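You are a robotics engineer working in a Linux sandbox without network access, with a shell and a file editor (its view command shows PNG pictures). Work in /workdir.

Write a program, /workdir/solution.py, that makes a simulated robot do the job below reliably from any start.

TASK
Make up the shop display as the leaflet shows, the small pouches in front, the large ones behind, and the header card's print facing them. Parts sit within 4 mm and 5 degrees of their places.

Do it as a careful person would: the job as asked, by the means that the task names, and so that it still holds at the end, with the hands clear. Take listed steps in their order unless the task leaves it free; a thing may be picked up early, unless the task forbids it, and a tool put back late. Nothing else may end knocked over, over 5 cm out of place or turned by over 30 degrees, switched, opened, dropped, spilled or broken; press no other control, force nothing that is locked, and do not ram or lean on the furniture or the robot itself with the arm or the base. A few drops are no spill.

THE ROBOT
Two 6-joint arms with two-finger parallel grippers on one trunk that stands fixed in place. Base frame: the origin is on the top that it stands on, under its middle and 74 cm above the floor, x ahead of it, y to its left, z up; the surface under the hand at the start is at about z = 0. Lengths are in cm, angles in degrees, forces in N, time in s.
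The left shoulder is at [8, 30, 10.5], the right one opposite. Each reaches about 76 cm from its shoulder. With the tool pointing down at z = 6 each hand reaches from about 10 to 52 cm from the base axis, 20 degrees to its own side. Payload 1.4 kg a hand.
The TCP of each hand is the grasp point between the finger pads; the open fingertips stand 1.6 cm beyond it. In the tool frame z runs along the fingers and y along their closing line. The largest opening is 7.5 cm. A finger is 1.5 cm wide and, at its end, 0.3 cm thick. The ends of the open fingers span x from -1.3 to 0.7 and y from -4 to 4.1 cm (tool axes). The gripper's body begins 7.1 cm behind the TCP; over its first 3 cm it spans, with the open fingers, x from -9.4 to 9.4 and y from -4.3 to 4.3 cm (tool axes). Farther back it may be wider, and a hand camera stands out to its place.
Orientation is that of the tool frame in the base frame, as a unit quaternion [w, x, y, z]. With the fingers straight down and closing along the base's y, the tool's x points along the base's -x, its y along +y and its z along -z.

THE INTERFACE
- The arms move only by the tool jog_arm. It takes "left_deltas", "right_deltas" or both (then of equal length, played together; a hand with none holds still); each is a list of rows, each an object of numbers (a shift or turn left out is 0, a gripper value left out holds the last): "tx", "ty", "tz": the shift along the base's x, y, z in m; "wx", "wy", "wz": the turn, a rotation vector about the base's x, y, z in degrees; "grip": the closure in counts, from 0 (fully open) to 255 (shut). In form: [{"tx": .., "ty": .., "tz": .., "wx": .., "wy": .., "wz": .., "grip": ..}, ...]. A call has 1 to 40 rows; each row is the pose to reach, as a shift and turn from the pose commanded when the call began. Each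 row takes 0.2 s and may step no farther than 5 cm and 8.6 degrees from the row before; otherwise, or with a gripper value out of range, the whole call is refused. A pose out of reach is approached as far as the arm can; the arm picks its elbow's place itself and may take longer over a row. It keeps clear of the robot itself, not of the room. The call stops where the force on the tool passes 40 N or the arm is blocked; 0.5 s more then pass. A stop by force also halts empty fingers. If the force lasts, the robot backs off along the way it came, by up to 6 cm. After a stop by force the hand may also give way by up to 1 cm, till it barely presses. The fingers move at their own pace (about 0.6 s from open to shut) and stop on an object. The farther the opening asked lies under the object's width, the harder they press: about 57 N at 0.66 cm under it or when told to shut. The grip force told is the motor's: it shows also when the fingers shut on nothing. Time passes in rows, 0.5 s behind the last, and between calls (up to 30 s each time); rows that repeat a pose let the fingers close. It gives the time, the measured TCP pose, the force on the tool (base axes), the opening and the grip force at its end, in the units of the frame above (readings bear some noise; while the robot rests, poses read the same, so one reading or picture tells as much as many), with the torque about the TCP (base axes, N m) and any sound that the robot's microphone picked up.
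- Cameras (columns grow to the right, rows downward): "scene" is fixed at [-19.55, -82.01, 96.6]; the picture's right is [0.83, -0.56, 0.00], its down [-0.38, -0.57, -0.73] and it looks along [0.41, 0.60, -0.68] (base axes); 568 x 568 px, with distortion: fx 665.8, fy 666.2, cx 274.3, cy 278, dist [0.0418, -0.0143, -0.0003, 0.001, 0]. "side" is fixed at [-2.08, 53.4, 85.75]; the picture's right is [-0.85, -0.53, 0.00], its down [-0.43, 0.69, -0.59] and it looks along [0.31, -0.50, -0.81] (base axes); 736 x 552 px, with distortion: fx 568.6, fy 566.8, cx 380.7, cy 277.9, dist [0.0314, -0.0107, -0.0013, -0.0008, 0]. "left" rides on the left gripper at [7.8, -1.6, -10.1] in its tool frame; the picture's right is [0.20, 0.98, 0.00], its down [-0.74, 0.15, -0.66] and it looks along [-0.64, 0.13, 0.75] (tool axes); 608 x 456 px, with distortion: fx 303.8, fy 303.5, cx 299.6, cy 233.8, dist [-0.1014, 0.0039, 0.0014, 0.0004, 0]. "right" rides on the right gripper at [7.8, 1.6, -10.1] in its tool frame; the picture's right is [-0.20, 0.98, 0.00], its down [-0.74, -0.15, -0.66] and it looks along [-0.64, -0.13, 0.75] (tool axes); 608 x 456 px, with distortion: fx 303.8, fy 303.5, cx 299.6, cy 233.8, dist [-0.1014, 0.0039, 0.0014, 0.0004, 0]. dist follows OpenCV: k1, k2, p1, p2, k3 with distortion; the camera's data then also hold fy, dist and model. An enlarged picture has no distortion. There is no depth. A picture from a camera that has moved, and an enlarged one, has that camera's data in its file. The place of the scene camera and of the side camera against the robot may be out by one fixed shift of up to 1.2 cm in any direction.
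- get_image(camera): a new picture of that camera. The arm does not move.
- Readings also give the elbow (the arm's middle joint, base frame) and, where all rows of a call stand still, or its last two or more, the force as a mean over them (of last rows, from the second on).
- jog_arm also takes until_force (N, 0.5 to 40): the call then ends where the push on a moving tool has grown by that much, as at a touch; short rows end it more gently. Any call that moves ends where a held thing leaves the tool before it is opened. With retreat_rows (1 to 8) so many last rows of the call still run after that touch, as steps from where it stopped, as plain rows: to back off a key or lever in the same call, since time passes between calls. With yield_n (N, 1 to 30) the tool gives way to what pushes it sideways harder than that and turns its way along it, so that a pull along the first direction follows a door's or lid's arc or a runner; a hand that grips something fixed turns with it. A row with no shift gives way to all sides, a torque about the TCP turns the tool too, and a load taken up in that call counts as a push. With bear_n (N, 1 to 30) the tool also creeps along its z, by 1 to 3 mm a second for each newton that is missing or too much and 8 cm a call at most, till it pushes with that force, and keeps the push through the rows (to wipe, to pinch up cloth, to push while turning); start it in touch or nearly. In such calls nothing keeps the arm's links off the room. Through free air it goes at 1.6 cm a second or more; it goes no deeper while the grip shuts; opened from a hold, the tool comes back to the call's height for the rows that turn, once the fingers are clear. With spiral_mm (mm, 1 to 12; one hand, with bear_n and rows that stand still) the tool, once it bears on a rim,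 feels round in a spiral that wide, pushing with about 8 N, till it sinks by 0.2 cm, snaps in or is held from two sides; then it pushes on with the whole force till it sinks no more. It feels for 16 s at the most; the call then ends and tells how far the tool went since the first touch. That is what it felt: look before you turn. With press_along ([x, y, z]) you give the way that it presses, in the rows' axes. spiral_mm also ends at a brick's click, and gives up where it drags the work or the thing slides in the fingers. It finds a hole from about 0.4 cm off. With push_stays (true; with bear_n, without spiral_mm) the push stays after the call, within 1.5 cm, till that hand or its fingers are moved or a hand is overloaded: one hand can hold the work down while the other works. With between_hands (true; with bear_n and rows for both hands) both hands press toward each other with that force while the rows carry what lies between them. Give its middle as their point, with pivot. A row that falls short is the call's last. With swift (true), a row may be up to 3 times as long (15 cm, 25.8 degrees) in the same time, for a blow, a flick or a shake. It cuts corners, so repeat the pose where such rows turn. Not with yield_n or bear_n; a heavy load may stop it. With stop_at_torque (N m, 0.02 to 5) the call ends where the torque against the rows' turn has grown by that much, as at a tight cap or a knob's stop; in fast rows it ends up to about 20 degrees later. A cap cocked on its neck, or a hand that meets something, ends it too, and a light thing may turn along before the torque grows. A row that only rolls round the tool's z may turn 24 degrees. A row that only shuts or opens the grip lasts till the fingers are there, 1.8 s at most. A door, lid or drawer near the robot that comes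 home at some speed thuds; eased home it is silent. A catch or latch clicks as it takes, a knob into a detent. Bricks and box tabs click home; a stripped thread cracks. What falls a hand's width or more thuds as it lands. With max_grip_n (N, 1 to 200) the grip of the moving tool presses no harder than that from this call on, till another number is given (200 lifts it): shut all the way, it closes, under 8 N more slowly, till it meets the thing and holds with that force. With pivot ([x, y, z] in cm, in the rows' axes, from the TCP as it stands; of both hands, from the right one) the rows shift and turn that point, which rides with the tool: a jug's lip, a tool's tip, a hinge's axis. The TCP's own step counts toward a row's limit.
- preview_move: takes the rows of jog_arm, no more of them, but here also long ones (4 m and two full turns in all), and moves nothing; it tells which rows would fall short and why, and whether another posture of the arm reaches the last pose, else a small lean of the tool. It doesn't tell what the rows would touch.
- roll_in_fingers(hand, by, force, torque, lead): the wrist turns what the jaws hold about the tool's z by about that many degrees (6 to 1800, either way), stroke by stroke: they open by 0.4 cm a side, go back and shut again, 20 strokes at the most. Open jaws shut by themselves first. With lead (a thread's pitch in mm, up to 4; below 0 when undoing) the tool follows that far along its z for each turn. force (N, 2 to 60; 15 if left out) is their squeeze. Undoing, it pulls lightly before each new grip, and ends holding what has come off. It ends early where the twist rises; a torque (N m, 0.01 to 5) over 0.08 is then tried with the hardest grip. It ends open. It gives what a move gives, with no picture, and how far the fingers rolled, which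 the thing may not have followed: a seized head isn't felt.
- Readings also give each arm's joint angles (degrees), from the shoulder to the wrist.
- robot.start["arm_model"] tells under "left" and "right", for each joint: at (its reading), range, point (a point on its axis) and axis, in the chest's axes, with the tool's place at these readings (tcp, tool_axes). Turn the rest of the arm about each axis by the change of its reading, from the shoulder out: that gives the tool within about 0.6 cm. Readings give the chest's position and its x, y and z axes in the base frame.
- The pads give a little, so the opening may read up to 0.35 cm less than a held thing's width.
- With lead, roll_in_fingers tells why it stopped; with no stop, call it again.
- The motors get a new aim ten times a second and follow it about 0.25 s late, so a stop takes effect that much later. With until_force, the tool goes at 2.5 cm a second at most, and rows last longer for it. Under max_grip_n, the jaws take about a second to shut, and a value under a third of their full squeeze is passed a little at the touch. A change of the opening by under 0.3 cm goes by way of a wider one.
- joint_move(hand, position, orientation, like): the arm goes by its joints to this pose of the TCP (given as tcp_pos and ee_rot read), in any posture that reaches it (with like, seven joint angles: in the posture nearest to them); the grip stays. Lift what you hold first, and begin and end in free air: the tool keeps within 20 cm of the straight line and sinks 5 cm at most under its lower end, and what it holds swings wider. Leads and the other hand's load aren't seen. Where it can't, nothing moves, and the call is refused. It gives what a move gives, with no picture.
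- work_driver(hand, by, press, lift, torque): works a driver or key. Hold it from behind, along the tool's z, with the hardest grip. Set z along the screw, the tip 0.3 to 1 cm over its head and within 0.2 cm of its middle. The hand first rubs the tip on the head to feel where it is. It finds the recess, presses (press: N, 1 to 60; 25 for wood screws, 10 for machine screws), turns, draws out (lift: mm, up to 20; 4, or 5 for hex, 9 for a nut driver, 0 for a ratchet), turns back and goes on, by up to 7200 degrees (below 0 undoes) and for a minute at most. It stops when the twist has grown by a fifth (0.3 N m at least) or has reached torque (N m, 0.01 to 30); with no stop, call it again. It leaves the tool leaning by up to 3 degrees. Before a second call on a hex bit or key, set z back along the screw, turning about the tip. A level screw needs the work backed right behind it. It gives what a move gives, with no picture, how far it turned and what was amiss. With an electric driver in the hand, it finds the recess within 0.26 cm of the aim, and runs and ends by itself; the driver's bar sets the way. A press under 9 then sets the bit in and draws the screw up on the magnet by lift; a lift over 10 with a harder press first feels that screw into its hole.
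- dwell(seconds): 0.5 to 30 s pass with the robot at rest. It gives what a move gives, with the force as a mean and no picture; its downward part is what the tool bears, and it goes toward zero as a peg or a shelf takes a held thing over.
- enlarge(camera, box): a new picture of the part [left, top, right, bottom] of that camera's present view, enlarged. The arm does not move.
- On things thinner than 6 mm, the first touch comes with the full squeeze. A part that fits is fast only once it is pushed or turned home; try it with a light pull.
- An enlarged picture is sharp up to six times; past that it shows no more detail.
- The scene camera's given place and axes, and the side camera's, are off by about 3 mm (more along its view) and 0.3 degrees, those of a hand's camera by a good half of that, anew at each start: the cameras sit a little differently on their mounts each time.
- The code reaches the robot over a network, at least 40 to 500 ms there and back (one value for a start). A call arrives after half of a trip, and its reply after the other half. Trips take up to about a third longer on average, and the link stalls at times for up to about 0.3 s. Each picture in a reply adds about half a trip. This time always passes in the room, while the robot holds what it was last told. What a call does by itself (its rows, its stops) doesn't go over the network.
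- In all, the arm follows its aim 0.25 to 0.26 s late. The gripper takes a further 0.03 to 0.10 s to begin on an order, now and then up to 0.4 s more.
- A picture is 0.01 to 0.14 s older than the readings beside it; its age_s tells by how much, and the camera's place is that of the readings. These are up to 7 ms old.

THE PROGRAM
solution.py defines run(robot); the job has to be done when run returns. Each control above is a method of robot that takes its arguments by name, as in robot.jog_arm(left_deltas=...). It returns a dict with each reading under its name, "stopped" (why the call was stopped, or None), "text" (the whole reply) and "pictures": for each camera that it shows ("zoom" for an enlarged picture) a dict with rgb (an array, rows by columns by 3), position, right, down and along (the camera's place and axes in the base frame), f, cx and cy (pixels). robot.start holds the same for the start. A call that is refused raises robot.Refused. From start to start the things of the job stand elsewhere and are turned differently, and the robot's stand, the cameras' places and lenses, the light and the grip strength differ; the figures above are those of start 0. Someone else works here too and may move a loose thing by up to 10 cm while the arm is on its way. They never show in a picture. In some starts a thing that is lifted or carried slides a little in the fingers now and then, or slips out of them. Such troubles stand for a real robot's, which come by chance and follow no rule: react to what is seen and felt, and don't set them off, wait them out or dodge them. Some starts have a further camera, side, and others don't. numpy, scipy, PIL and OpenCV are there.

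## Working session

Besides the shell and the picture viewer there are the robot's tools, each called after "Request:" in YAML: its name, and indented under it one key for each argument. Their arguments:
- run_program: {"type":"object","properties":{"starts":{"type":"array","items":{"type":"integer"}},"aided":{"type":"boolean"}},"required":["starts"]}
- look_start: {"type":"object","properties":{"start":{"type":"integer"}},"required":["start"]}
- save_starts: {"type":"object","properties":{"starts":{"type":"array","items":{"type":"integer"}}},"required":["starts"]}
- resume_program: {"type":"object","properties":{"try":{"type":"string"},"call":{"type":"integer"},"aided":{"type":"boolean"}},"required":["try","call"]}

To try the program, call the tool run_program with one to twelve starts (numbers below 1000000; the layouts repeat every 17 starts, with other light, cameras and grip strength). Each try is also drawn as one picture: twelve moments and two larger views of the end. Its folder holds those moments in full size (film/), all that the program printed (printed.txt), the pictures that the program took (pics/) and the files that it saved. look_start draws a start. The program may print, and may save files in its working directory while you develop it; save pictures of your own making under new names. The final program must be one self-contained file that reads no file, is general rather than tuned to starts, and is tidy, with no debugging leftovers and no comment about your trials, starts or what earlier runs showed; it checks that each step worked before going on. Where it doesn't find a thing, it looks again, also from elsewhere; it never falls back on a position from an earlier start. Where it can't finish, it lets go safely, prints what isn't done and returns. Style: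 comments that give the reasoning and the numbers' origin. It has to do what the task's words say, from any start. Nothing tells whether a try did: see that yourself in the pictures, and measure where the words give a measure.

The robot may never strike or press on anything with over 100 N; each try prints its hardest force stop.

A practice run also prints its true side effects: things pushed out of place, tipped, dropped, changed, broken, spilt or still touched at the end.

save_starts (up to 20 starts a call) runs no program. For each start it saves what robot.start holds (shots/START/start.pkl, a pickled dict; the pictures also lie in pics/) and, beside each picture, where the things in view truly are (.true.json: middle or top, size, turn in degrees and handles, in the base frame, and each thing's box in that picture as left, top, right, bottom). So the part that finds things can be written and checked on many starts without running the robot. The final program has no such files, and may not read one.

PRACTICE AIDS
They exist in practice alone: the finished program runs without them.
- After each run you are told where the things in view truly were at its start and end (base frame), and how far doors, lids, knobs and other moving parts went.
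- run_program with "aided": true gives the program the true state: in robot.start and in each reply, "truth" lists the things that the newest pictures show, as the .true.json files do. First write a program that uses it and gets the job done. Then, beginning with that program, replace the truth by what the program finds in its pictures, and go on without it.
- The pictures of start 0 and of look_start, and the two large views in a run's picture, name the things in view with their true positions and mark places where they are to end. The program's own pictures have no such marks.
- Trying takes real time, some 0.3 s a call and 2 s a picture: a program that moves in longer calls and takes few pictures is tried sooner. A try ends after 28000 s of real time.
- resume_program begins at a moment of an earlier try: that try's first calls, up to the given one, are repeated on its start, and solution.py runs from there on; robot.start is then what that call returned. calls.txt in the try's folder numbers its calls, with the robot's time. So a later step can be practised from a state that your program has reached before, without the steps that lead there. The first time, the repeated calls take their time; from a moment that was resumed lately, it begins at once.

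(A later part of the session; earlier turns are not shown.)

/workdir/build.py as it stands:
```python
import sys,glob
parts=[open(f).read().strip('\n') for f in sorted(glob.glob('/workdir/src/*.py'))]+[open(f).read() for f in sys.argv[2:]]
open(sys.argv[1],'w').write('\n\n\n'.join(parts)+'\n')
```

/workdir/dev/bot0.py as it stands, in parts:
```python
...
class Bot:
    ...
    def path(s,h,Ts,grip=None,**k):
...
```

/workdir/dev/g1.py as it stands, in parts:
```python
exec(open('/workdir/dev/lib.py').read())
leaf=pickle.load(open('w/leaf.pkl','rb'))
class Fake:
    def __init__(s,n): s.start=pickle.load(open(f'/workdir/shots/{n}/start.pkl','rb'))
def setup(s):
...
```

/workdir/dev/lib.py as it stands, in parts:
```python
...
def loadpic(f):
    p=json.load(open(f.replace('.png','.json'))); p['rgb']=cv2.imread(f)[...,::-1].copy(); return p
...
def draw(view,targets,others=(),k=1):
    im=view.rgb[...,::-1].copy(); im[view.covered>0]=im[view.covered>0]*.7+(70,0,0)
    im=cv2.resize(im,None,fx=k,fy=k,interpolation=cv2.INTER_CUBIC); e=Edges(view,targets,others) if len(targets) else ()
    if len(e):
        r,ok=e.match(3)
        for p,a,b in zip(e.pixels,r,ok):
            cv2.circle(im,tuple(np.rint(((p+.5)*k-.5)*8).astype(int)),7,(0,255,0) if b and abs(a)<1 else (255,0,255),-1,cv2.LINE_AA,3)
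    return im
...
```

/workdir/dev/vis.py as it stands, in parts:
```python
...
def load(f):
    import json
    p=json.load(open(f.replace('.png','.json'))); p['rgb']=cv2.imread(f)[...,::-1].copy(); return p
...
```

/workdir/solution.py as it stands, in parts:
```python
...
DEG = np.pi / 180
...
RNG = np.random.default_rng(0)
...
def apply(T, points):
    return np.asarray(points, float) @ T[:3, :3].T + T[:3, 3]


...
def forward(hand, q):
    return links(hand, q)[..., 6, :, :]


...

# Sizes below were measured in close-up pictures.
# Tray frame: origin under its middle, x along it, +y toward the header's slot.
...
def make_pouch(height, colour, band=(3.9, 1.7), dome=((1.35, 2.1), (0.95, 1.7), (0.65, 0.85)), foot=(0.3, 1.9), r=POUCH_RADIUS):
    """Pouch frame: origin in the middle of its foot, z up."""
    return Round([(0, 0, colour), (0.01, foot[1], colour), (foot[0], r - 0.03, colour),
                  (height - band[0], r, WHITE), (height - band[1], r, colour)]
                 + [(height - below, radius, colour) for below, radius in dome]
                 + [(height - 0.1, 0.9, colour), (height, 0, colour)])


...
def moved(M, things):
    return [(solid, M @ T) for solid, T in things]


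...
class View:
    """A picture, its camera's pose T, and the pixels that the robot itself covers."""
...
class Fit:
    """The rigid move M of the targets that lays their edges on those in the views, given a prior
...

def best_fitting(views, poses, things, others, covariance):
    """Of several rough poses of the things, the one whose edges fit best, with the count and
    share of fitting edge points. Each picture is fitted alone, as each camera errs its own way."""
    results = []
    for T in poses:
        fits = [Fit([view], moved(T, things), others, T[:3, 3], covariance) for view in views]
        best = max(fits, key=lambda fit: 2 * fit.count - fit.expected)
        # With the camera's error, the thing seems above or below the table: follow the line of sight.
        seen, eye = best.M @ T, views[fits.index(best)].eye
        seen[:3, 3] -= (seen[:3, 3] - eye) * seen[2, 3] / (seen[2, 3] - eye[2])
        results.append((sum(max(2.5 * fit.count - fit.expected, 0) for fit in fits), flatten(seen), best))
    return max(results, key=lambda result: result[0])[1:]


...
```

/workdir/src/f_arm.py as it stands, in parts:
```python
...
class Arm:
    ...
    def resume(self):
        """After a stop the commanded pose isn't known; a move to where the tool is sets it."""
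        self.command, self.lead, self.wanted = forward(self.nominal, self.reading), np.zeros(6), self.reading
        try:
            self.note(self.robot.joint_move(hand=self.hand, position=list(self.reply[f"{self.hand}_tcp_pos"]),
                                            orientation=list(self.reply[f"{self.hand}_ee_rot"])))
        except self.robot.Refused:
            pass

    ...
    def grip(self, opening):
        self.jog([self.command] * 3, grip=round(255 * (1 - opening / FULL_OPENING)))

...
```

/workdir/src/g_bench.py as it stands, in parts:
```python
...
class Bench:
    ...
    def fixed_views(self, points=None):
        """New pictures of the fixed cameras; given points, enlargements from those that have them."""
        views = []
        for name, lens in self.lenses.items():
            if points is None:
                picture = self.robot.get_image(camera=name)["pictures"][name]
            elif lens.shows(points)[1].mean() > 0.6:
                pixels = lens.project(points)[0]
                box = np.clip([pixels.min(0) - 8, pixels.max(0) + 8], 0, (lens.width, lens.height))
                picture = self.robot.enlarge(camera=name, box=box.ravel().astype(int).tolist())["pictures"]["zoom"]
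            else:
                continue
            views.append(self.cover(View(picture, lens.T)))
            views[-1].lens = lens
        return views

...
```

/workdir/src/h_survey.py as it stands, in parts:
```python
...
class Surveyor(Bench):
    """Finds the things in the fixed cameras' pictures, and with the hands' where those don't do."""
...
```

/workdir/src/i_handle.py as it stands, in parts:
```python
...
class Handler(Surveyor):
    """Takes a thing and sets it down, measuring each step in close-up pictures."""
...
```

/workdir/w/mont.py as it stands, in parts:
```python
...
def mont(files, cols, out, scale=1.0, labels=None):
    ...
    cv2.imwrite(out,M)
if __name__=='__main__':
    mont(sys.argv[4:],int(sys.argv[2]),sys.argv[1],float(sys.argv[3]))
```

```bash
cd /workdir && cat > exp/dbg.py <<'E'
# ---- practice tail: logging, checkpoints
import os, pickle, sys, time, traceback, zlib, glob
np.set_printoptions(precision=2, suppress=True, linewidth=200)
OPT = eval(open('/workdir/exp/opt.txt').read())
LOG = open('log.txt', 'w', buffering=1)
class Spy:
    def __init__(s, robot):
        s.r, s.n, s.t, s.start, s.Refused, s.truth, s.pics = robot, 0, 0, robot.start, robot.Refused, {}, 0
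        s.t0 = time.time(); s.tag(robot.start)
    def tag(s, r):
        for k, p in r.get('pictures', {}).items(): p['file'] = os.path.abspath(f'pics/{s.n:03d}_{k}.png')
        tr = r.get('truth')
        if tr: s.last = tr; TRUTH.write(pickle.dumps((s.n, tr))); TRUTH.flush()
    def __getattr__(s, name):
        def f(**k):
            t = time.time()
            try: r = getattr(s.r, name)(**k)
            except s.Refused as e:
                log('REFUSED', name, e); raise
            s.n += 1; s.tag(r); s.t = r.get('t', s.t); s.pics += name in ('get_image', 'enlarge')
            h = 'left' if 'left_deltas' in k or k.get('hand') == 'left' else 'right'
            if name in ('jog_arm', 'joint_move'):
                rows = k.get(h + '_deltas', [])
                txt = [l for l in r['text'].split('\n') if not l.startswith(('left_', 'right_', 'chest', 't:'))]
                CALLS.write(f"{s.n} t={s.t:.1f} {name} {h} rows={len(rows)} {rows[-1].get('grip', '') if rows else ''} tcp={r[h + '_tcp_pos']} F={r[h + '_wrist_force']} M={r[h + '_moment']} op={r[h + '_opening']} gf={r[h + '_gripper_force']} stop={r['stopped']} real={time.time() - t:.1f} {txt}\n")
                if r['stopped']: log('STOPPED', r['stopped'])
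            else: CALLS.write(f"{s.n} {name} {k} real={time.time() - t:.1f}\n")
            return r
        return f
CALLS = open('spy.txt', 'w', buffering=1); TRUTH = open('truth.pkl', 'wb'); FITS = open('fits.pkl', 'wb'); NF = [0]
def log(*a): print(f'[{SPY.n} t={SPY.t:.0f} r={time.time() - SPY.t0:.0f}]', *a, file=LOG)
def sid(s):
    for n in ('TRAY', 'RACK', 'LEAFLET', 'LONG', 'SHORT', 'HEADER'):
        if globals()[n] is s: return n
    return (float(s.high[2]), int(s.materials[0]))
_vi = View.__init__
def _view(s, picture, T=None): _vi(s, picture, T); s.file = picture.get('file')
View.__init__ = _view
_fi = Fit.__init__
def _fit(s, views, targets, others, centre, covariance, search=True):
    t = time.time(); _fi(s, views, targets, others, centre, covariance, search)
    f = sys._getframe(1); who = []
    while f and len(who) < 3:
        if f.f_code.co_name[0] not in '<_': who.append(f.f_code.co_name)
        f = f.f_back
    FITS.write(pickle.dumps(dict(n=SPY.n, who=who, views=[(v.file, v.T, zlib.compress(v.covered.tobytes())) for v in views], targets=[(sid(a), T) for a, T in targets],
        others=[(sid(a), T) for a, T in others], centre=centre, cov=covariance, M=s.M, share=s.share, count=s.count, search=search))); FITS.flush()
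    x = getattr(s, 'x', np.zeros(6)); sd = np.sqrt(np.diag(s.covariance)); k = np.repeat((1, 1 / DEG), 3)
    if 'best_fitting' not in who: log(f'   fit#{NF[0]}', '<'.join(who), sid(targets[0][0]), f'views={len(views)} share={s.share:.2f} n={s.count} x={x * k} sd={sd * k} {time.time() - t:.1f}s')
    NF[0] += 1
Fit.__init__ = _fit
def brief(a):
    if isinstance(a, Thing): return a.name
    if isinstance(a, Arm): return a.hand
    if isinstance(a, Plan): return f'Plan({a.cost:.1f} {a.arm.hand} grip={a.grip[:3, 3]} {np.arctan2(a.grip[0, 2], -a.grip[2, 2]) / DEG:.0f} {"+" if a.grip[1, 1] > 0 else "-"} {a.before / DEG} {a.after / DEG} {None if a.place is None else a.place[:2, 3]})'
    if isinstance(a, (int, float, str, bool, np.floating, np.bool_)): return f'{a:.2f}' if isinstance(a, float) else str(a)
    return ''
def traced(cls, name):
    f = getattr(cls, name)
    def g(s, *a, **k):
        log('>', name, *[brief(x) for x in a])
        try: return f(s, *a, **k)
        except Trouble as e:
            if not hasattr(e, 'told'): e.told = 1; log('!!', name, repr(e))
            raise
    setattr(cls, name, g)
def snapshot(B):
    ref = lambda c: None if c is None else c.hand if isinstance(c, Arm) else B.things.index(c)
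    return dict(n=SPY.n, start=START, things=[(ref(t.carrier), t.local, {k: v for k, v in t.__dict__.items() if k not in ('carrier', 'local', 'solid', 'goal', 'name')}) for t in B.things], lenses={k: v.T for k, v in B.lenses.items()},
                arms=[{k: v for k, v in a.__dict__.items() if k not in ('robot', 'lens', 'reply')} for a in B.arms], rng=RNG.bit_generator.state)
def checkpoint(B):
    os.makedirs('ck', exist_ok=True); pickle.dump(snapshot(B), open(f'ck/{SPY.n}.pkl', 'wb')); log('CHECKPOINT', SPY.n)
def restore(B, d):
    for t, (c, T, rest) in zip(B.things, d['things']):
        t.carrier, t.local = None if c is None else B.arms[c == 'right'] if isinstance(c, str) else B.things[c], T; t.__dict__.update(rest)
    for k, T in d['lenses'].items(): B.lenses[k].T = T
    for a, v in zip(B.arms, d['arms']): a.__dict__.update(v)
    RNG.bit_generator.state = d['rng']
exec(open('/workdir/exp/hooks.py').read())
_run = run
def run(robot):
    global SPY, START
    SPY = Spy(robot); START = os.path.abspath('start.pkl')
    if OPT.get('resume'):
        d = pickle.load(open(OPT['resume'], 'rb')); START = d['start']; SPY.start = pickle.load(open(START, 'rb')); SPY.n = d['n']
        Surveyor.get_bearings = lambda s: restore(s, d)
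    else: pickle.dump(dict(robot.start), open(START, 'wb'))
    try: _run(SPY)
    except BaseException as e:
        log(traceback.format_exc()); print('EXC', repr(e)[:300])
    log('END'); print(f'calls {SPY.n} pics {SPY.pics} t={SPY.t:.0f} real={time.time() - SPY.t0:.0f}')
E
cat > exp/hooks.py <<'E'
for _n in 'get_bearings overview locate_leaflet locate_tray locate_rack locate_pouches complete calibrate make_room fetch bring stand insert let_go'.split(): traced(Handler, _n)
_move = Handler.move
def move(s, thing, *a):
    if thing.carrier is s.tray and OPT.get('resume'): return Plan(0, None, None, None, None, None)
    checkpoint(s); log('=== MOVE', thing.name)
    if OPT.get('stop') == thing.name: raise SystemExit
    return _move(s, thing, *a)
Handler.move = move
_settle = Arm.settle
def settle(s, points, *a):
    n = SPY.n; _settle(s, points, *a)
    log('   settle', SPY.n - n, (apply(s.pose, points) - apply(forward(s.base, s.aim), points)).ravel(), 'F', s.reply[s.hand + '_wrist_force'])
Arm.settle = settle
E
cat > dev/show.py <<'E'
# python dev/show.py run k idx... : overlays of logged fits
exec(open('/workdir/dev/lib.py').read())
import zlib
def stream(f):
    out=[]; f=open(f,'rb')
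    while True:
        try: out.append(pickle.load(f))
        except Exception: return out
def solid_of(s): return globals()[s] if isinstance(s,str) else make_pouch(*s)
def load_fit(d):
    views=[]
    for f,T,c in d['views']:
        v=View(loadpic(f),T); v.covered=np.frombuffer(zlib.decompress(c),np.uint8).reshape(v.height,v.width).copy(); views.append(v)
    return views,[(solid_of(s),T) for s,T in d['targets']],[(solid_of(s),T) for s,T in d['others']]
def rundir(r): return glob.glob(f'/workdir/runs/{int(r):03d}_*')[0] if r.isdigit() else f'/workdir/runs/{r}'
if __name__=='__main__':
    F=stream(rundir(sys.argv[1])+'/fits.pkl'); k=float(sys.argv[2]); ims=[]
    for i in sys.argv[3:]:
        d=F[int(i)]; views,t,o=load_fit(d)
        for v in views:
            im=draw(v,moved(d['M'],t),o,k); cv2.putText(im,f"#{i} {d['share']:.2f}",(5,20),0,.6,(0,255,255),2); ims.append(im)
    mont(ims,min(len(ims),2 if len(ims)<5 else 3),'/workdir/w/o.png',1)
E
cat w/mont.py; echo "{'stop':'short divider 2'}" > exp/opt.txt; python build.py solution.py exp/dbg.py
```

```text
import cv2, numpy as np, sys
def mont(files, cols, out, scale=1.0, labels=None):
    ims=[cv2.imread(f) if isinstance(f,str) else f for f in files]
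    ims=[cv2.resize(i,None,fx=scale,fy=scale,interpolation=cv2.INTER_AREA if scale<1 else cv2.INTER_CUBIC) for i in ims]
    H=max(i.shape[0] for i in ims);W=max(i.shape[1] for i in ims)
    rows=(len(ims)+cols-1)//cols
    M=np.zeros((rows*H,cols*W,3),np.uint8)
    for k,i in enumerate(ims):
        r,c=divmod(k,cols); M[r*H:r*H+i.shape[0],c*W:c*W+i.shape[1]]=i
        lab=labels[k] if labels else (files[k] if isinstance(files[k],str) else str(k))
        cv2.putText(M,str(lab)[-30:],(c*W+3,r*H+14),0,0.5,(0,255,255),1)
    cv2.imwrite(out,M)
if __name__=='__main__':
    mont(sys.argv[4:],int(sys.argv[2]),sys.argv[1],float(sys.argv[3]))
```

Request:
run_program:
  starts: [0]
  aided: true

```text
start 0: the program ran to its end; ended at 242 s after 162 calls; force stops 0; side effects: none; picture: runs/012_start0/film.png
truly, at the start (base frame, cm): display tray middle [33.4, 1.2, 2.2], turned -5.0 degrees; short divider middle [18.9, 31.1, 2.7], turned -90.0 degrees; short divider middle [22.5, 31.1, 2.7], turned -90.0 degrees; short divider middle [26.1, 31.1, 2.7], turned -90.0 degrees; long divider middle [29.7, 31.1, 2.7], turned -90.0 degrees; long divider middle [33.3, 31.2, 2.7], turned -90.0 degrees; header card middle [37.3, 31.2, 9.1], turned -90.0 degrees; small blue pouch middle [20.6, -36.2, 3.6], turned -84.0 degrees; small orange pouch middle [31.2, -25.9, 3.6], turned -100.0 degrees; small red pouch middle [14.1, -15.2, 3.6], turned -110.0 degrees; small green pouch middle [21.1, -17.5, 3.6], turned -93.0 degrees; medium blue pouch middle [31.4, -36.8, 4.5], turned -81.0 degrees; medium orange pouch middle [32.8, -18.9, 4.5], turned -77.0 degrees; medium red pouch middle [43.9, -36.1, 4.5], turned -74.0 degrees; medium green pouch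 middle [40.7, -18.0, 4.5], turned -87.0 degrees; large blue pouch middle [38.6, -25.5, 5.5], turned -89.0 degrees
truly, at the end (base frame, cm): display tray middle [33.4, 1.2, 2.2], turned -5.0 degrees; short divider middle [26.9, 1.5, 2.5], turned 85.0 degrees; short divider middle [22.3, 31.1, 2.7], turned -90.0 degrees; short divider middle [25.9, 31.1, 2.7], turned -90.0 degrees; long divider middle [33.0, -2.3, 2.5], turned 175.0 degrees; long divider middle [33.6, 4.1, 2.5], turned -5.0 degrees; header card middle [36.1, 31.2, 9.0], turned -90.0 degrees; small blue pouch middle [20.6, -36.2, 3.6], turned -84.0 degrees; small orange pouch middle [31.2, -25.9, 3.6], turned -100.0 degrees; small red pouch middle [14.1, -15.2, 3.6], turned -110.0 degrees; small green pouch middle [21.1, -17.5, 3.6], turned -93.0 degrees; medium blue pouch middle [31.4, -36.8, 4.5], turned -81.0 degrees; medium orange pouch middle [32.8, -18.9, 4.5], turned -77.0 degrees; medium red pouch middle [43.9, -36.1, 4.5], turned -74.0 degrees; medium green pouch middle [40.7, -18.0, 4.5], turned -87.0 degrees; large blue pouch middle [38.7, -25.7, 5.4], turned -88.0 degrees
EXC SystemExit()
calls 162 pics 55 t=242 real=373
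```

```bash
cd /workdir && cut -c1-230 runs/012_start0/log.txt
```

```text
[0 t=0 r=0] > get_bearings
[0 t=0 r=0] > locate_leaflet 
[2 t=11 r=12] > overview
[6 t=16 r=19] > locate_leaflet 
[6 t=16 r=22] > locate_tray 
[8 t=16 r=30]    fit#24 register<locate_tray<g TRAY views=1 share=0.95 n=662 x=[ 0.27  0.24 -0.44  0.07  0.06 -0.04] sd=[0.38 0.44 0.44 0.2  0.17 0.14] 0.2s
[8 t=16 r=30]    fit#25 register<locate_tray<g TRAY views=1 share=0.97 n=341 x=[ 0.98 -0.19 -1.09  0.1  -0.16 -0.18] sd=[0.37 0.38 0.29 0.21 0.19 0.15] 0.1s
[8 t=16 r=30] > locate_rack 
[8 t=16 r=33] > locate_pouches 
[8 t=16 r=36] > calibrate left
[10 t=32 r=45]    fit#32 register<calibrate<g TRAY views=1 share=0.68 n=301 x=[0.34 0.4  0.15 1.98 3.23 1.25] sd=[0.15 0.12 0.24 0.33 0.3  0.21] 0.3s
[10 t=32 r=45]    fit#33 register<calibrate<g TRAY views=1 share=0.78 n=346 x=[-0.14  0.26  0.15 -0.37 -0.07 -0.02] sd=[0.11 0.09 0.15 0.24 0.21 0.17] 0.2s
[12 t=35 r=50]    fit#34 register<calibrate<g TRAY views=1 share=0.76 n=326 x=[ 0.1   0.05  0.22 -1.24 -0.83 -0.21] sd=[0.1  0.19 0.14 0.33 0.26 0.21] 0.2s
[12 t=35 r=50]    fit#35 register<calibrate<g TRAY views=1 share=0.76 n=327 x=[ 0.    0.01 -0.01 -0.03 -0.   -0.  ] sd=[0.08 0.14 0.12 0.26 0.22 0.18] 0.1s
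[14 t=40 r=57]    fit#36 register<calibrate<g TRAY views=1 share=0.90 n=510 x=[ 0.34  0.49  0.21 -0.16 -0.02  0.18] sd=[0.25 0.07 0.09 0.2  0.38 0.2 ] 0.2s
[14 t=40 r=57]    fit#37 register<calibrate<g TRAY views=1 share=0.89 n=507 x=[ 0.02  0.01  0.   -0.01  0.03 -0.01] sd=[0.18 0.07 0.08 0.19 0.28 0.16] 0.2s
[16 t=43 r=63]    fit#38 register<calibrate<g TRAY views=1 share=0.78 n=383 x=[ 0.09  0.12 -0.04  0.06  0.45  0.12] sd=[0.15 0.11 0.14 0.21 0.21 0.22] 0.2s
[16 t=43 r=63]    fit#39 register<calibrate<g TRAY views=1 share=0.78 n=383 x=[ 0.01  0.   -0.   -0.02  0.03  0.01] sd=[0.13 0.1  0.13 0.2  0.18 0.19] 0.2s
[18 t=48 r=69]    fit#40 register<calibrate<g TRAY views=1 share=0.81 n=345 x=[ 0.01  0.02  0.05 -0.2   0.   -0.09] sd=[0.08 0.16 0.12 0.29 0.23 0.17] 0.1s
[18 t=48 r=69]    fit#41 register<calibrate<g TRAY views=1 share=0.81 n=344 x=[ 0.01  0.02  0.01 -0.03  0.02 -0.02] sd=[0.08 0.14 0.11 0.25 0.21 0.17] 0.1s
[20 t=52 r=75]    fit#42 register<calibrate<g TRAY views=1 share=0.80 n=361 x=[ 0.07 -0.02  0.05  0.05  0.09  0.13] sd=[0.09 0.14 0.12 0.32 0.23 0.14] 0.1s
[20 t=52 r=75]    fit#43 register<calibrate<g TRAY views=1 share=0.80 n=361 x=[ 0.02 -0.01  0.02 -0.01  0.06  0.03] sd=[0.09 0.12 0.12 0.28 0.21 0.14] 0.1s
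[21 t=57 r=78] > calibrate right
[23 t=61 r=83]    fit#44 register<calibrate<g TRAY views=1 share=0.85 n=653 x=[-0.52  0.58  0.34  3.5  -1.01  0.94] sd=[0.12 0.09 0.16 0.25 0.25 0.15] 0.2s
[23 t=61 r=83]    fit#45 register<calibrate<g TRAY views=1 share=0.85 n=644 x=[ 0.   -0.01  0.    0.01  0.    0.  ] sd=[0.1  0.08 0.13 0.21 0.2  0.12] 0.1s
[25 t=65 r=88]    fit#46 register<calibrate<g TRAY views=1 share=0.78 n=315 x=[-0.1   0.22  0.21  0.39  0.12 -0.13] sd=[0.06 0.17 0.11 0.29 0.23 0.2 ] 0.1s
[25 t=65 r=88]    fit#47 register<calibrate<g TRAY views=1 share=0.79 n=320 x=[ 0.    0.03  0.01 -0.02  0.02 -0.04] sd=[0.06 0.13 0.09 0.24 0.21 0.17] 0.1s
[27 t=70 r=94]    fit#48 register<calibrate<g TRAY views=1 share=0.87 n=598 x=[ 0.06 -0.1  -0.07  0.25  0.03 -0.06] sd=[0.16 0.08 0.13 0.21 0.24 0.19] 0.2s
[27 t=70 r=94]    fit#49 register<calibrate<g TRAY views=1 share=0.87 n=611 x=[ 0.01 -0.02 -0.02  0.06  0.02  0.  ] sd=[0.14 0.08 0.11 0.19 0.2  0.17] 0.2s
[29 t=73 r=100]    fit#50 register<calibrate<g TRAY views=1 share=0.85 n=714 x=[ 0.05  0.05 -0.03  0.12 -0.23 -0.06] sd=[0.15 0.07 0.1  0.19 0.18 0.21] 0.2s
[29 t=73 r=100]    fit#51 register<calibrate<g TRAY views=1 share=0.85 n=720 x=[ 0.01 -0.   -0.01  0.02 -0.    0.01] sd=[0.14 0.07 0.1  0.19 0.16 0.19] 0.2s
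[31 t=77 r=105]    fit#52 register<calibrate<g TRAY views=1 share=0.89 n=650 x=[-0.03  0.09 -0.1   0.03  0.07  0.23] sd=[0.17 0.07 0.11 0.21 0.24 0.16] 0.2s
[31 t=77 r=105]    fit#53 register<calibrate<g TRAY views=1 share=0.90 n=665 x=[ 0.02  0.01 -0.01  0.01  0.03  0.03] sd=[0.14 0.07 0.11 0.2  0.21 0.15] 0.2s
[33 t=82 r=112]    fit#54 register<calibrate<g TRAY views=1 share=0.84 n=596 x=[ 0.01  0.06 -0.01 -0.03  0.04  0.15] sd=[0.08 0.08 0.11 0.18 0.18 0.14] 0.2s
[33 t=82 r=112]    fit#55 register<calibrate<g TRAY views=1 share=0.83 n=597 x=[ 0.01  0.01 -0.01 -0.   -0.    0.01] sd=[0.08 0.08 0.11 0.18 0.17 0.13] 0.2s
[34 t=86 r=114] > complete 
[34 t=86 r=114] CHECKPOINT 34
[34 t=86 r=114] === MOVE long divider 1
[34 t=86 r=115] > make_room long divider 1 Plan(1.9 left grip=[9.5 0.  3.2] -8 - [0. 3.] [180.   0.] None)
[35 t=91 r=119] > fetch long divider 1 Plan(1.9 left grip=[9.5 0.  3.2] -8 - [0. 3.] [180.   0.] None)
[38 t=97 r=126]    fit#56 follow_up<sight<fetch RACK views=1 share=0.75 n=493 x=[-0.2  -0.12  0.11 -0.06 -0.   -0.12] sd=[0.02 0.03 0.03 0.21 0.18 0.16] 0.3s
[38 t=97 r=126]    fit#57 sight<fetch<g LONG views=1 share=0.91 n=70 x=[ 0.01 -0.02  0.   -0.    0.14 -0.03] sd=[0.04 0.11 0.05 0.1  0.65 0.16] 0.1s
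[39 t=99 r=128]    settle 0 [ 0.02 -0.04  0.17  0.01 -0.02  0.18] F [3.4, -1.2, 2.1]
[40 t=100 r=129]    settle 0 [-0.05 -0.03  0.13 -0.05 -0.01  0.13] F [0.6, 1.0, 0.8]
[43 t=104 r=136] > bring long divider 1 Plan(1.9 left grip=[9.5 0.  3.2] -8 - [0. 3.] [180.   0.] None)
[46 t=112 r=147] > insert long divider 1 Plan(1.9 left grip=[9.5 0.  3.2] -8 - [0. 3.] [180.   0.] None)
[47 t=112 r=149]    fit#58 follow_up<views_of_tray<insert TRAY views=1 share=0.79 n=424 x=[ 0.01 -0.07  0.1  -0.02 -0.11 -0.13] sd=[0.02 0.02 0.04 0.27 0.17 0.11] 0.2s
[50 t=112 r=154]    fit#59 register<views_of_tray<insert TRAY views=1 share=0.95 n=488 x=[ 0.12 -0.03 -0.14  0.12  0.06  0.06] sd=[0.23 0.14 0.19 0.41 0.24 0.33] 0.2s
[50 t=112 r=154]    fit#60 register<views_of_tray<insert TRAY views=1 share=0.98 n=487 x=[-0.04 -0.4  -0.43  0.23 -0.09  0.08] sd=[1.15 0.83 0.67 0.4  0.44 0.36] 0.1s
[50 t=112 r=154]    fit#61 register<views_of_tray<insert TRAY views=1 share=0.84 n=559 x=[ 0.29  0.51 -0.4  -0.3   0.13 -0.05] sd=[0.45 0.25 0.37 0.18 0.26 0.12] 0.2s
[50 t=112 r=154]    fit#62 measure<insert<g LONG views=4 share=0.79 n=235 x=[-0.02 -0.01 -0.23  0.07 -0.96  0.21] sd=[0.04 0.06 0.06 0.5  0.25 0.22] 0.3s
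[53 t=117 r=159]    settle 2 [ 0.02 -0.03 -0.    0.03  0.05 -0.05] F [1.0, -0.9, 0.1]
[54 t=117 r=161]    fit#63 follow_up<views_of_tray<insert TRAY views=1 share=0.78 n=432 x=[-0.06  0.01  0.09 -0.05 -0.07 -0.05] sd=[0.02 0.02 0.04 0.25 0.17 0.1 ] 0.2s
[57 t=117 r=166]    fit#64 register<views_of_tray<insert TRAY views=1 share=0.95 n=488 x=[ 0.19 -0.04 -0.15  0.14  0.02  0.11] sd=[0.23 0.14 0.19 0.42 0.25 0.34] 0.2s
[57 t=117 r=166]    fit#65 register<views_of_tray<insert TRAY views=1 share=0.97 n=486 x=[ 0.05 -0.5  -0.48  0.25 -0.11  0.13] sd=[1.15 0.83 0.67 0.4  0.43 0.36] 0.2s
[57 t=117 r=166]    fit#66 register<views_of_tray<insert TRAY views=1 share=0.84 n=561 x=[ 0.28  0.44 -0.37 -0.27  0.11 -0.  ] sd=[0.44 0.24 0.37 0.18 0.26 0.12] 0.3s
[57 t=117 r=167]    fit#67 measure<insert<g LONG views=4 share=0.76 n=227 x=[-0.02  0.    0.02  0.12  0.03  0.  ] sd=[0.04 0.06 0.06 0.49 0.25 0.22] 0.3s
[59 t=121 r=170]    settle 1 [-0.   -0.04 -0.    0.01  0.03 -0.05] F [0.9, -1.3, 1.0]
[61 t=123 r=173]    settle 1 [ 0.03 -0.    0.1   0.03 -0.02  0.09] F [-0.4, 1.6, 0.1]
[65 t=127 r=178]    settle 3 [ 0.09 -0.09  0.2   0.1  -0.06  0.  ] F [0.8, -0.5, -0.2]
[67 t=130 r=181]    settle 1 [ 0.07 -0.04 -0.02  0.07 -0.07 -0.06] F [-0.4, 1.5, -0.6]
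[69 t=132 r=184]    settle 1 [-0.05 -0.09 -0.18 -0.05 -0.06 -0.13] F [1.6, -1.7, 1.4]
[70 t=133 r=186]    settle 0 [-0.14 -0.17  0.16 -0.13 -0.09  0.21] F [2.1, -3.1, 5.3]
[71 t=133 r=187]    fit#68 follow_up<views_of_tray<insert TRAY views=1 share=0.84 n=380 x=[ 0.01 -0.01  0.05 -0.01 -0.06  0.07] sd=[0.02 0.02 0.04 0.19 0.16 0.11] 0.2s
[74 t=133 r=192]    fit#69 register<views_of_tray<insert TRAY views=1 share=0.88 n=528 x=[ 0.13  0.03 -0.05  0.02  0.04  0.04] sd=[0.2  0.09 0.13 0.24 0.21 0.28] 0.2s
[74 t=133 r=192]    fit#70 register<views_of_tray<insert TRAY views=1 share=0.97 n=484 x=[ 0.01 -0.31 -0.32  0.18 -0.07  0.07] sd=[1.14 0.82 0.66 0.39 0.43 0.35] 0.1s
[74 t=133 r=193]    fit#71 register<views_of_tray<insert TRAY views=1 share=0.86 n=577 x=[ 0.33  0.56 -0.39 -0.32  0.1  -0.09] sd=[0.42 0.22 0.35 0.17 0.24 0.11] 0.2s
[74 t=133 r=193]    fit#72 measure<insert<g LONG views=4 share=0.79 n=131 x=[ 0.01  0.09  0.08  0.   -0.02  0.15] sd=[0.04 0.04 0.08 0.78 0.33 0.19] 0.2s
[74 t=133 r=193] > let_go long divider 1 tray
[77 t=139 r=197] CHECKPOINT 77
[77 t=139 r=197] === MOVE long divider 2
[77 t=139 r=198] > make_room long divider 2 Plan(3.3 left grip=[-9.5  0.   3.2] 0 + [0. 3.] [0. 0.] None)
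[77 t=139 r=199] > fetch long divider 2 Plan(3.3 left grip=[-9.5  0.   3.2] 0 + [0. 3.] [0. 0.] None)
[80 t=147 r=206]    fit#73 follow_up<sight<fetch RACK views=1 share=0.75 n=581 x=[ 0.05  0.3   0.15 -0.1   0.21  0.08] sd=[0.02 0.03 0.04 0.17 0.25 0.13] 0.2s
[80 t=147 r=206]    fit#74 sight<fetch<g LONG views=1 share=0.74 n=70 x=[ 0.01 -0.04  0.    0.   -0.02 -0.09] sd=[0.04 0.09 0.05 0.1  0.61 0.16] 0.1s
[82 t=150 r=208]    settle 1 [-0.07  0.08 -0.08 -0.05  0.08 -0.08] F [-0.4, -0.6, 0.6]
[83 t=151 r=208]    settle 0 [0.05 0.07 0.09 0.05 0.06 0.09] F [-1.1, -0.2, 1.1]
[86 t=155 r=213] > bring long divider 2 Plan(3.3 left grip=[-9.5  0.   3.2] 0 + [0. 3.] [0. 0.] None)
[89 t=163 r=224] > insert long divider 2 Plan(3.3 left grip=[-9.5  0.   3.2] 0 + [0. 3.] [0. 0.] None)
[90 t=163 r=226]    fit#75 follow_up<views_of_tray<insert TRAY views=1 share=0.88 n=449 x=[-0.03  0.01  0.08  0.2   0.11 -0.03] sd=[0.02 0.02 0.04 0.23 0.2  0.1 ] 0.2s
[93 t=163 r=232]    fit#76 register<views_of_tray<insert TRAY views=1 share=0.91 n=525 x=[ 0.12  0.07 -0.04 -0.08 -0.16  0.11] sd=[0.2  0.11 0.18 0.34 0.21 0.28] 0.2s
[93 t=163 r=232]    fit#77 register<views_of_tray<insert TRAY views=1 share=0.98 n=497 x=[-0.05 -0.37 -0.38  0.18 -0.16  0.12] sd=[1.08 0.81 0.63 0.39 0.41 0.33] 0.2s
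[93 t=163 r=232]    fit#78 register<views_of_tray<insert TRAY views=1 share=0.85 n=511 x=[ 0.38  0.94 -0.6  -0.54  0.08 -0.16] sd=[0.84 0.34 0.39 0.21 0.43 0.19] 0.2s
[93 t=163 r=232]    fit#79 measure<insert<g LONG views=4 share=0.75 n=174 x=[ 0.14  0.05  0.09  0.15  0.56 -0.17] sd=[0.05 0.03 0.1  0.5  0.35 0.16] 0.2s
[95 t=167 r=236]    settle 1 [ 0.03 -0.    0.02  0.03  0.06  0.04] F [1.9, -1.1, 0.1]
[96 t=167 r=238]    fit#80 follow_up<views_of_tray<insert TRAY views=1 share=0.89 n=462 x=[ 0.01 -0.02  0.1   0.18 -0.   -0.02] sd=[0.02 0.02 0.03 0.21 0.18 0.1 ] 0.2s
[99 t=167 r=244]    fit#81 register<views_of_tray<insert TRAY views=1 share=0.91 n=531 x=[ 0.14  0.09 -0.05 -0.06 -0.06  0.11] sd=[0.2  0.11 0.18 0.35 0.21 0.28] 0.3s
[99 t=167 r=244]    fit#82 register<views_of_tray<insert TRAY views=1 share=0.98 n=494 x=[-0.03 -0.32 -0.34  0.18 -0.12  0.09] sd=[1.07 0.81 0.63 0.39 0.41 0.33] 0.2s
[99 t=167 r=244]    fit#83 register<views_of_tray<insert TRAY views=1 share=0.85 n=511 x=[ 0.42  0.88 -0.54 -0.5   0.14 -0.12] sd=[0.82 0.32 0.37 0.21 0.42 0.19] 0.3s
[99 t=167 r=245]    fit#84 measure<insert<g LONG views=4 share=0.78 n=182 x=[ 0.01 -0.    0.02  0.08  0.06 -0.01] sd=[0.05 0.03 0.1  0.5  0.38 0.16] 0.3s
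[100 t=169 r=247]    settle 0 [-0.04 -0.01  0.06 -0.02  0.11 -0.  ] F [1.6, 0.0, 0.4]
[103 t=173 r=251]    settle 2 [-0.04  0.04 -0.03 -0.04  0.   -0.04] F [-0.9, -0.2, 0.6]
[107 t=177 r=258]    settle 3 [ 0.09 -0.01  0.03  0.08  0.01  0.15] F [1.5, -0.6, -0.5]
[110 t=181 r=263]    settle 2 [ 0.05  0.    0.03  0.05 -0.03  0.1 ] F [1.6, -0.3, 1.3]
[112 t=184 r=268]    settle 1 [-0.1   0.04 -0.01 -0.1   0.01 -0.09] F [-0.7, 0.3, 0.5]
[113 t=184 r=269]    settle 0 [-0.09  0.03  0.31 -0.09 -0.    0.28] F [1.3, -0.9, 4.3]
[114 t=184 r=271]    fit#85 follow_up<views_of_tray<insert TRAY views=1 share=0.89 n=435 x=[0.04 0.   0.08 0.18 0.06 0.2 ] sd=[0.02 0.02 0.03 0.16 0.16 0.09] 0.2s
[117 t=184 r=277]    fit#86 register<views_of_tray<insert TRAY views=1 share=0.80 n=572 x=[ 0.    0.12  0.02 -0.2  -0.07 -0.02] sd=[0.18 0.08 0.13 0.23 0.19 0.25] 0.3s
[117 t=184 r=277]    fit#87 register<views_of_tray<insert TRAY views=1 share=0.97 n=475 x=[-0.17 -0.21 -0.3   0.16 -0.09  0.01] sd=[1.11 0.81 0.64 0.39 0.42 0.34] 0.2s
[117 t=184 r=278]    fit#88 register<views_of_tray<insert TRAY views=1 share=0.83 n=532 x=[ 0.37  0.93 -0.52 -0.47  0.07 -0.25] sd=[0.74 0.31 0.36 0.19 0.39 0.18] 0.3s
[117 t=184 r=278]    fit#89 measure<insert<g LONG views=4 share=0.77 n=95 x=[ 0.04  0.01 -0.03 -0.01 -0.21  0.12] sd=[0.07 0.04 0.11 0.78 0.44 0.2 ] 0.2s
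[117 t=184 r=278] > let_go long divider 2 tray
[120 t=190 r=283] CHECKPOINT 120
[120 t=190 r=283] === MOVE short divider 1
[120 t=190 r=284] > make_room short divider 1 Plan(3.2 left grip=[0.8 0.  3.2] -8 - [0. 0.] [0. 0.] None)
[121 t=195 r=288] > fetch short divider 1 Plan(3.2 left grip=[0.8 0.  3.2] -8 - [0. 0.] [0. 0.] None)
[124 t=200 r=295]    fit#90 follow_up<sight<fetch RACK views=1 share=0.77 n=591 x=[-0.19 -0.21  0.1   0.12  0.32 -0.07] sd=[0.01 0.04 0.03 0.28 0.15 0.11] 0.3s
[124 t=200 r=295]    fit#91 sight<fetch<g SHORT views=1 share=0.83 n=118 x=[-0.01  0.    0.   -0.    0.09  0.03] sd=[0.04 0.29 0.05 0.1  0.55 0.15] 0.1s
[125 t=202 r=296]    settle 0 [0.03 0.03 0.14 0.03 0.05 0.14] F [3.0, -1.1, 2.4]
[127 t=204 r=299]    settle 1 [-0.06  0.01 -0.09 -0.05  0.   -0.09] F [-0.8, 0.8, 1.2]
[130 t=208 r=306] > bring short divider 1 Plan(3.2 left grip=[0.8 0.  3.2] -8 - [0. 0.] [0. 0.] None)
[133 t=217 r=317] > insert short divider 1 Plan(3.2 left grip=[0.8 0.  3.2] -8 - [0. 0.] [0. 0.] None)
[134 t=217 r=319]    fit#92 follow_up<views_of_tray<insert TRAY views=1 share=0.86 n=505 x=[-0.02 -0.01  0.08 -0.15  0.03 -0.12] sd=[0.02 0.03 0.03 0.21 0.16 0.13] 0.3s
[137 t=217 r=325]    fit#93 register<views_of_tray<insert TRAY views=1 share=0.83 n=484 x=[ 0.17  0.15 -0.15  0.19  0.14 -0.11] sd=[0.11 0.12 0.16 0.24 0.22 0.17] 0.2s
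[137 t=217 r=325]    fit#94 register<views_of_tray<insert TRAY views=1 share=0.91 n=567 x=[ 0.15 -0.25 -0.4   0.14 -0.05  0.14] sd=[0.66 0.36 0.49 0.2  0.28 0.18] 0.2s
[137 t=217 r=326]    fit#95 register<views_of_tray<insert TRAY views=1 share=0.83 n=632 x=[ 0.34  0.45 -0.28 -0.2   0.1  -0.15] sd=[0.52 0.25 0.35 0.18 0.29 0.13] 0.3s
[137 t=217 r=326]    fit#96 measure<insert<g SHORT views=4 share=0.68 n=163 x=[ 0.09  0.08  0.1  -0.32  0.24 -0.16] sd=[0.04 0.06 0.06 0.54 0.37 0.35] 0.3s
[138 t=220 r=329]    settle 0 [ 0.01  0.01 -0.07 -0.02  0.02  0.09] F [1.4, -2.5, 0.4]
[139 t=220 r=330]    fit#97 follow_up<views_of_tray<insert TRAY views=1 share=0.85 n=479 x=[ 0.1   0.09  0.11 -0.21  0.11  0.24] sd=[0.02 0.03 0.03 0.22 0.15 0.14] 0.3s
[142 t=220 r=336]    fit#98 register<views_of_tray<insert TRAY views=1 share=0.83 n=476 x=[-0.01  0.16 -0.22  0.24  0.1  -0.31] sd=[0.11 0.12 0.16 0.24 0.22 0.17] 0.2s
[142 t=220 r=336]    fit#99 register<views_of_tray<insert TRAY views=1 share=0.91 n=575 x=[-0.31 -0.29 -0.61  0.23 -0.09 -0.06] sd=[0.67 0.36 0.49 0.2  0.29 0.18] 0.2s
[142 t=220 r=337]    fit#100 register<views_of_tray<insert TRAY views=1 share=0.82 n=647 x=[ 0.4   0.47 -0.3  -0.17  0.05 -0.4 ] sd=[0.5  0.24 0.36 0.18 0.28 0.12] 0.2s
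[142 t=220 r=337]    fit#101 measure<insert<g SHORT views=4 share=0.63 n=149 x=[-0.    0.02  0.01  0.04  0.08 -0.02] sd=[0.04 0.07 0.06 0.56 0.41 0.37] 0.2s
[144 t=224 r=340]    settle 1 [ 0.04 -0.02 -0.08  0.05 -0.02 -0.08] F [0.2, -2.6, 0.8]
[145 t=225 r=341]    settle 0 [ 0.   -0.02 -0.01  0.04 -0.03 -0.06] F [1.4, -2.3, 1.3]
[149 t=229 r=347]    settle 3 [-0.01 -0.07  0.13  0.03 -0.08 -0.05] F [0.6, 0.2, -0.8]
[152 t=233 r=353]    settle 2 [ 0.11 -0.08 -0.08  0.02 -0.07 -0.07] F [-0.7, 0.3, -0.3]
[154 t=236 r=358]    settle 1 [ 0.08  0.1  -0.13 -0.01  0.11 -0.02] F [0.4, -0.9, 1.6]
[155 t=237 r=359]    settle 0 [0.11 0.04 0.24 0.02 0.05 0.28] F [1.3, -1.4, 3.4]
[156 t=237 r=361]    fit#102 follow_up<views_of_tray<insert TRAY views=1 share=0.74 n=442 x=[ 0.02 -0.05  0.03 -0.31  0.01 -0.2 ] sd=[0.02 0.02 0.02 0.2  0.11 0.14] 0.3s
[159 t=237 r=367]    fit#103 register<views_of_tray<insert TRAY views=1 share=0.83 n=478 x=[ 0.05  0.11 -0.14  0.35  0.17 -0.18] sd=[0.12 0.12 0.16 0.24 0.24 0.17] 0.3s
[159 t=237 r=368]    fit#104 register<views_of_tray<insert TRAY views=1 share=0.96 n=502 x=[ 0.25 -0.69 -0.54  0.37  0.07  0.15] sd=[0.74 0.5  0.52 0.25 0.32 0.2 ] 0.2s
[159 t=237 r=368]    fit#105 register<views_of_tray<insert TRAY views=1 share=0.80 n=642 x=[ 0.46  0.23 -0.22 -0.1   0.16 -0.21] sd=[0.64 0.26 0.36 0.18 0.34 0.15] 0.3s
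[159 t=237 r=368]    fit#106 measure<insert<g SHORT views=4 share=0.62 n=95 x=[ 0.01  0.01 -0.05 -0.08 -0.1  -0.02] sd=[0.04 0.12 0.09 0.73 0.66 0.39] 0.2s
[159 t=237 r=368] > let_go short divider 1 tray
[162 t=242 r=373] CHECKPOINT 162
[162 t=242 r=373] === MOVE short divider 2
[162 t=242 r=373] Traceback (most recent call last):
  File "solution.py", line 1889, in run
    try: _run(SPY)
         ~~~~^^^^^
  File "solution.py", line 1798, in run
    while bench.move(thing).place is not None:
          ~~~~~~~~~~^^^^^^^
  File "<string>", line 6, in move
SystemExit

[162 t=242 r=373] END
```

View /workdir/runs/012_start0/film.png

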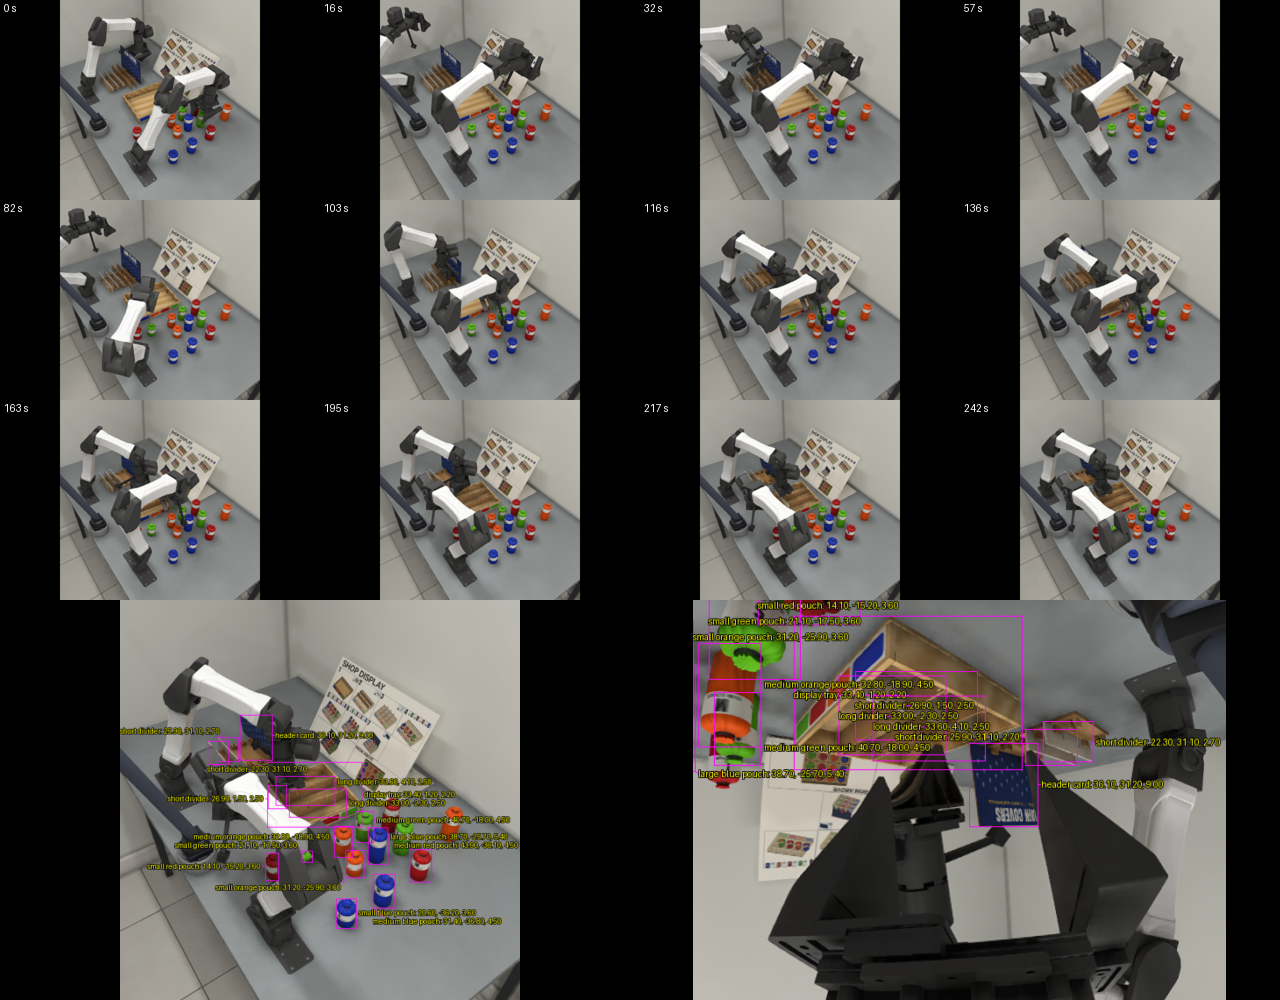

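```bash
cd /workdir && echo "{'resume':'/workdir/runs/012_start0/ck/162.pkl'}" > exp/opt.txt; tail -3 runs/012_start0/calls.txt; sed -n 36,47p runs/012_start0/spy.txt | cut -c1-330
```

```text
160 239.7 s jog_arm
161 240.9 s jog_arm
162 242.3 s jog_arm
36 t=92.2 jog_arm left rows=3 180 tcp=[28.62, 33.62, 33.96] F=[-1.4, 1.3, -0.4] M=[0.0, 0.01, -0.04] op=2.18 gf=0.1 stop=None real=1.8 ["left joints allow a turn about the tool's z of: [120.0, -120.0]"]
37 t=96.6 jog_arm left rows=19  tcp=[29.85, 22.27, 9.55] F=[2.4, -0.5, 0.1] M=[-0.04, -0.05, -0.05] op=2.18 gf=0.1 stop=None real=3.1 ["left joints allow a turn about the tool's z of: [240.0, -10.0]"]
38 get_image {'camera': 'left'} real=1.6
39 t=98.6 jog_arm left rows=4  tcp=[29.74, 22.09, 7.1] F=[3.4, -1.2, 2.1] M=[-0.02, 0.05, -0.01] op=2.18 gf=0.0 stop=None real=1.3 ["left joints allow a turn about the tool's z of: [240.0, -10.0]"]
40 t=99.7 jog_arm left rows=3  tcp=[29.65, 22.07, 4.31] F=[0.6, 1.0, 0.8] M=[-0.02, 0.06, -0.01] op=2.18 gf=0.0 stop=None real=1.0 ["left joints allow a turn about the tool's z of: [240.0, -10.0]"]
41 t=101.1 jog_arm left rows=3 255 tcp=[29.77, 22.02, 4.28] F=[0.7, -0.7, 1.8] M=[-0.04, -0.01, -0.06] op=0.18 gf=57.0 stop=None real=1.7 ["left joints allow a turn about the tool's z of: [240.0, -10.0]"]
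42 t=102.5 jog_arm left rows=4  tcp=[29.59, 22.13, 6.43] F=[1.4, 0.6, -1.2] M=[-0.01, -0.03, -0.03] op=0.18 gf=57.5 stop=None real=2.7 ["left joints allow a turn about the tool's z of: [240.0, -10.0]"]
43 t=103.9 jog_arm left rows=4  tcp=[29.68, 22.25, 10.01] F=[-2.7, 0.1, -2.3] M=[-0.03, -0.05, 0.05] op=0.18 gf=56.9 stop=None real=2.4 ["left joints allow a turn about the tool's z of: [240.0, -10.0]"]
44 t=109.6 jog_arm left rows=22  tcp=[23.2, -2.47, 15.29] F=[-1.2, 2.4, -2.7] M=[-0.04, 0.07, 0.03] op=0.18 gf=57.1 stop=None real=7.4 ["left joints allow a turn about the tool's z of: [190.0, -50.0]"]
45 t=110.5 jog_arm left rows=2  tcp=[24.07, -0.5, 11.47] F=[-2.2, 1.5, -0.5] M=[-0.05, 0.03, 0.07] op=0.18 gf=56.9 stop=None real=2.0 ["left joints allow a turn about the tool's z of: [180.0, -60.0]"]
46 t=111.7 jog_arm left rows=3  tcp=[23.99, -0.64, 9.45] F=[3.5, -4.1, 2.4] M=[-0.08, 0.06, -0.04] op=0.18 gf=57.0 stop=None real=1.4 ["left joints allow a turn about the tool's z of: [180.0, -60.0]"]
47 get_image {'camera': 'left'} real=1.4
```

Request:
resume_program:
  try: "012_start0"
  call: 162
  aided: true

```text
start 0: the program ran to its end; ended at 294 s after 24 calls; force stops 0; side effects: none; picture: runs/013_start0/film.png
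truly, at the start (base frame, cm): display tray middle [33.4, 1.2, 2.2], turned -5.0 degrees; short divider middle [18.9, 31.1, 2.7], turned -90.0 degrees; short divider middle [22.5, 31.1, 2.7], turned -90.0 degrees; short divider middle [26.1, 31.1, 2.7], turned -90.0 degrees; long divider middle [29.7, 31.1, 2.7], turned -90.0 degrees; long divider middle [33.3, 31.2, 2.7], turned -90.0 degrees; header card middle [37.3, 31.2, 9.1], turned -90.0 degrees; small blue pouch middle [20.6, -36.2, 3.6], turned -84.0 degrees; small orange pouch middle [31.2, -25.9, 3.6], turned -100.0 degrees; small red pouch middle [14.1, -15.2, 3.6], turned -110.0 degrees; small green pouch middle [21.1, -17.5, 3.6], turned -93.0 degrees; medium blue pouch middle [31.4, -36.8, 4.5], turned -81.0 degrees; medium orange pouch middle [32.8, -18.9, 4.5], turned -77.0 degrees; medium red pouch middle [43.9, -36.1, 4.5], turned -74.0 degrees; medium green pouch middle [40.7, -18.0, 4.5], turned -87.0 degrees; large blue pouch middle [38.6, -25.5, 5.5], turned -89.0 degrees
truly, at the end (base frame, cm): display tray middle [33.4, 1.2, 2.2], turned -5.0 degrees; short divider middle [26.9, 1.5, 2.5], turned 86.0 degrees; short divider middle [22.4, 31.1, 2.7], turned -90.0 degrees; short divider middle [26.0, 31.1, 2.7], turned -90.0 degrees; long divider middle [33.1, -2.3, 2.5], turned 175.0 degrees; long divider middle [33.6, 4.1, 2.5], turned -5.0 degrees; header card middle [37.4, 31.2, 9.0], turned -90.0 degrees; small blue pouch middle [20.6, -36.2, 3.6], turned -84.0 degrees; small orange pouch middle [31.2, -25.9, 3.6], turned -100.0 degrees; small red pouch middle [14.1, -15.2, 3.6], turned -110.0 degrees; small green pouch middle [21.1, -17.5, 3.6], turned -93.0 degrees; medium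 blue pouch middle [31.4, -36.8, 4.5], turned -81.0 degrees; medium orange pouch middle [32.8, -18.9, 4.5], turned -77.0 degrees; medium red pouch middle [43.9, -36.1, 4.5], turned -74.0 degrees; medium green pouch middle [40.7, -18.0, 4.5], turned -87.0 degrees; large blue pouch middle [38.7, -25.7, 5.4], turned -88.0 degrees
EXC Trouble('no clear way for the right arm')
calls 186 pics 10 t=294 real=98
```

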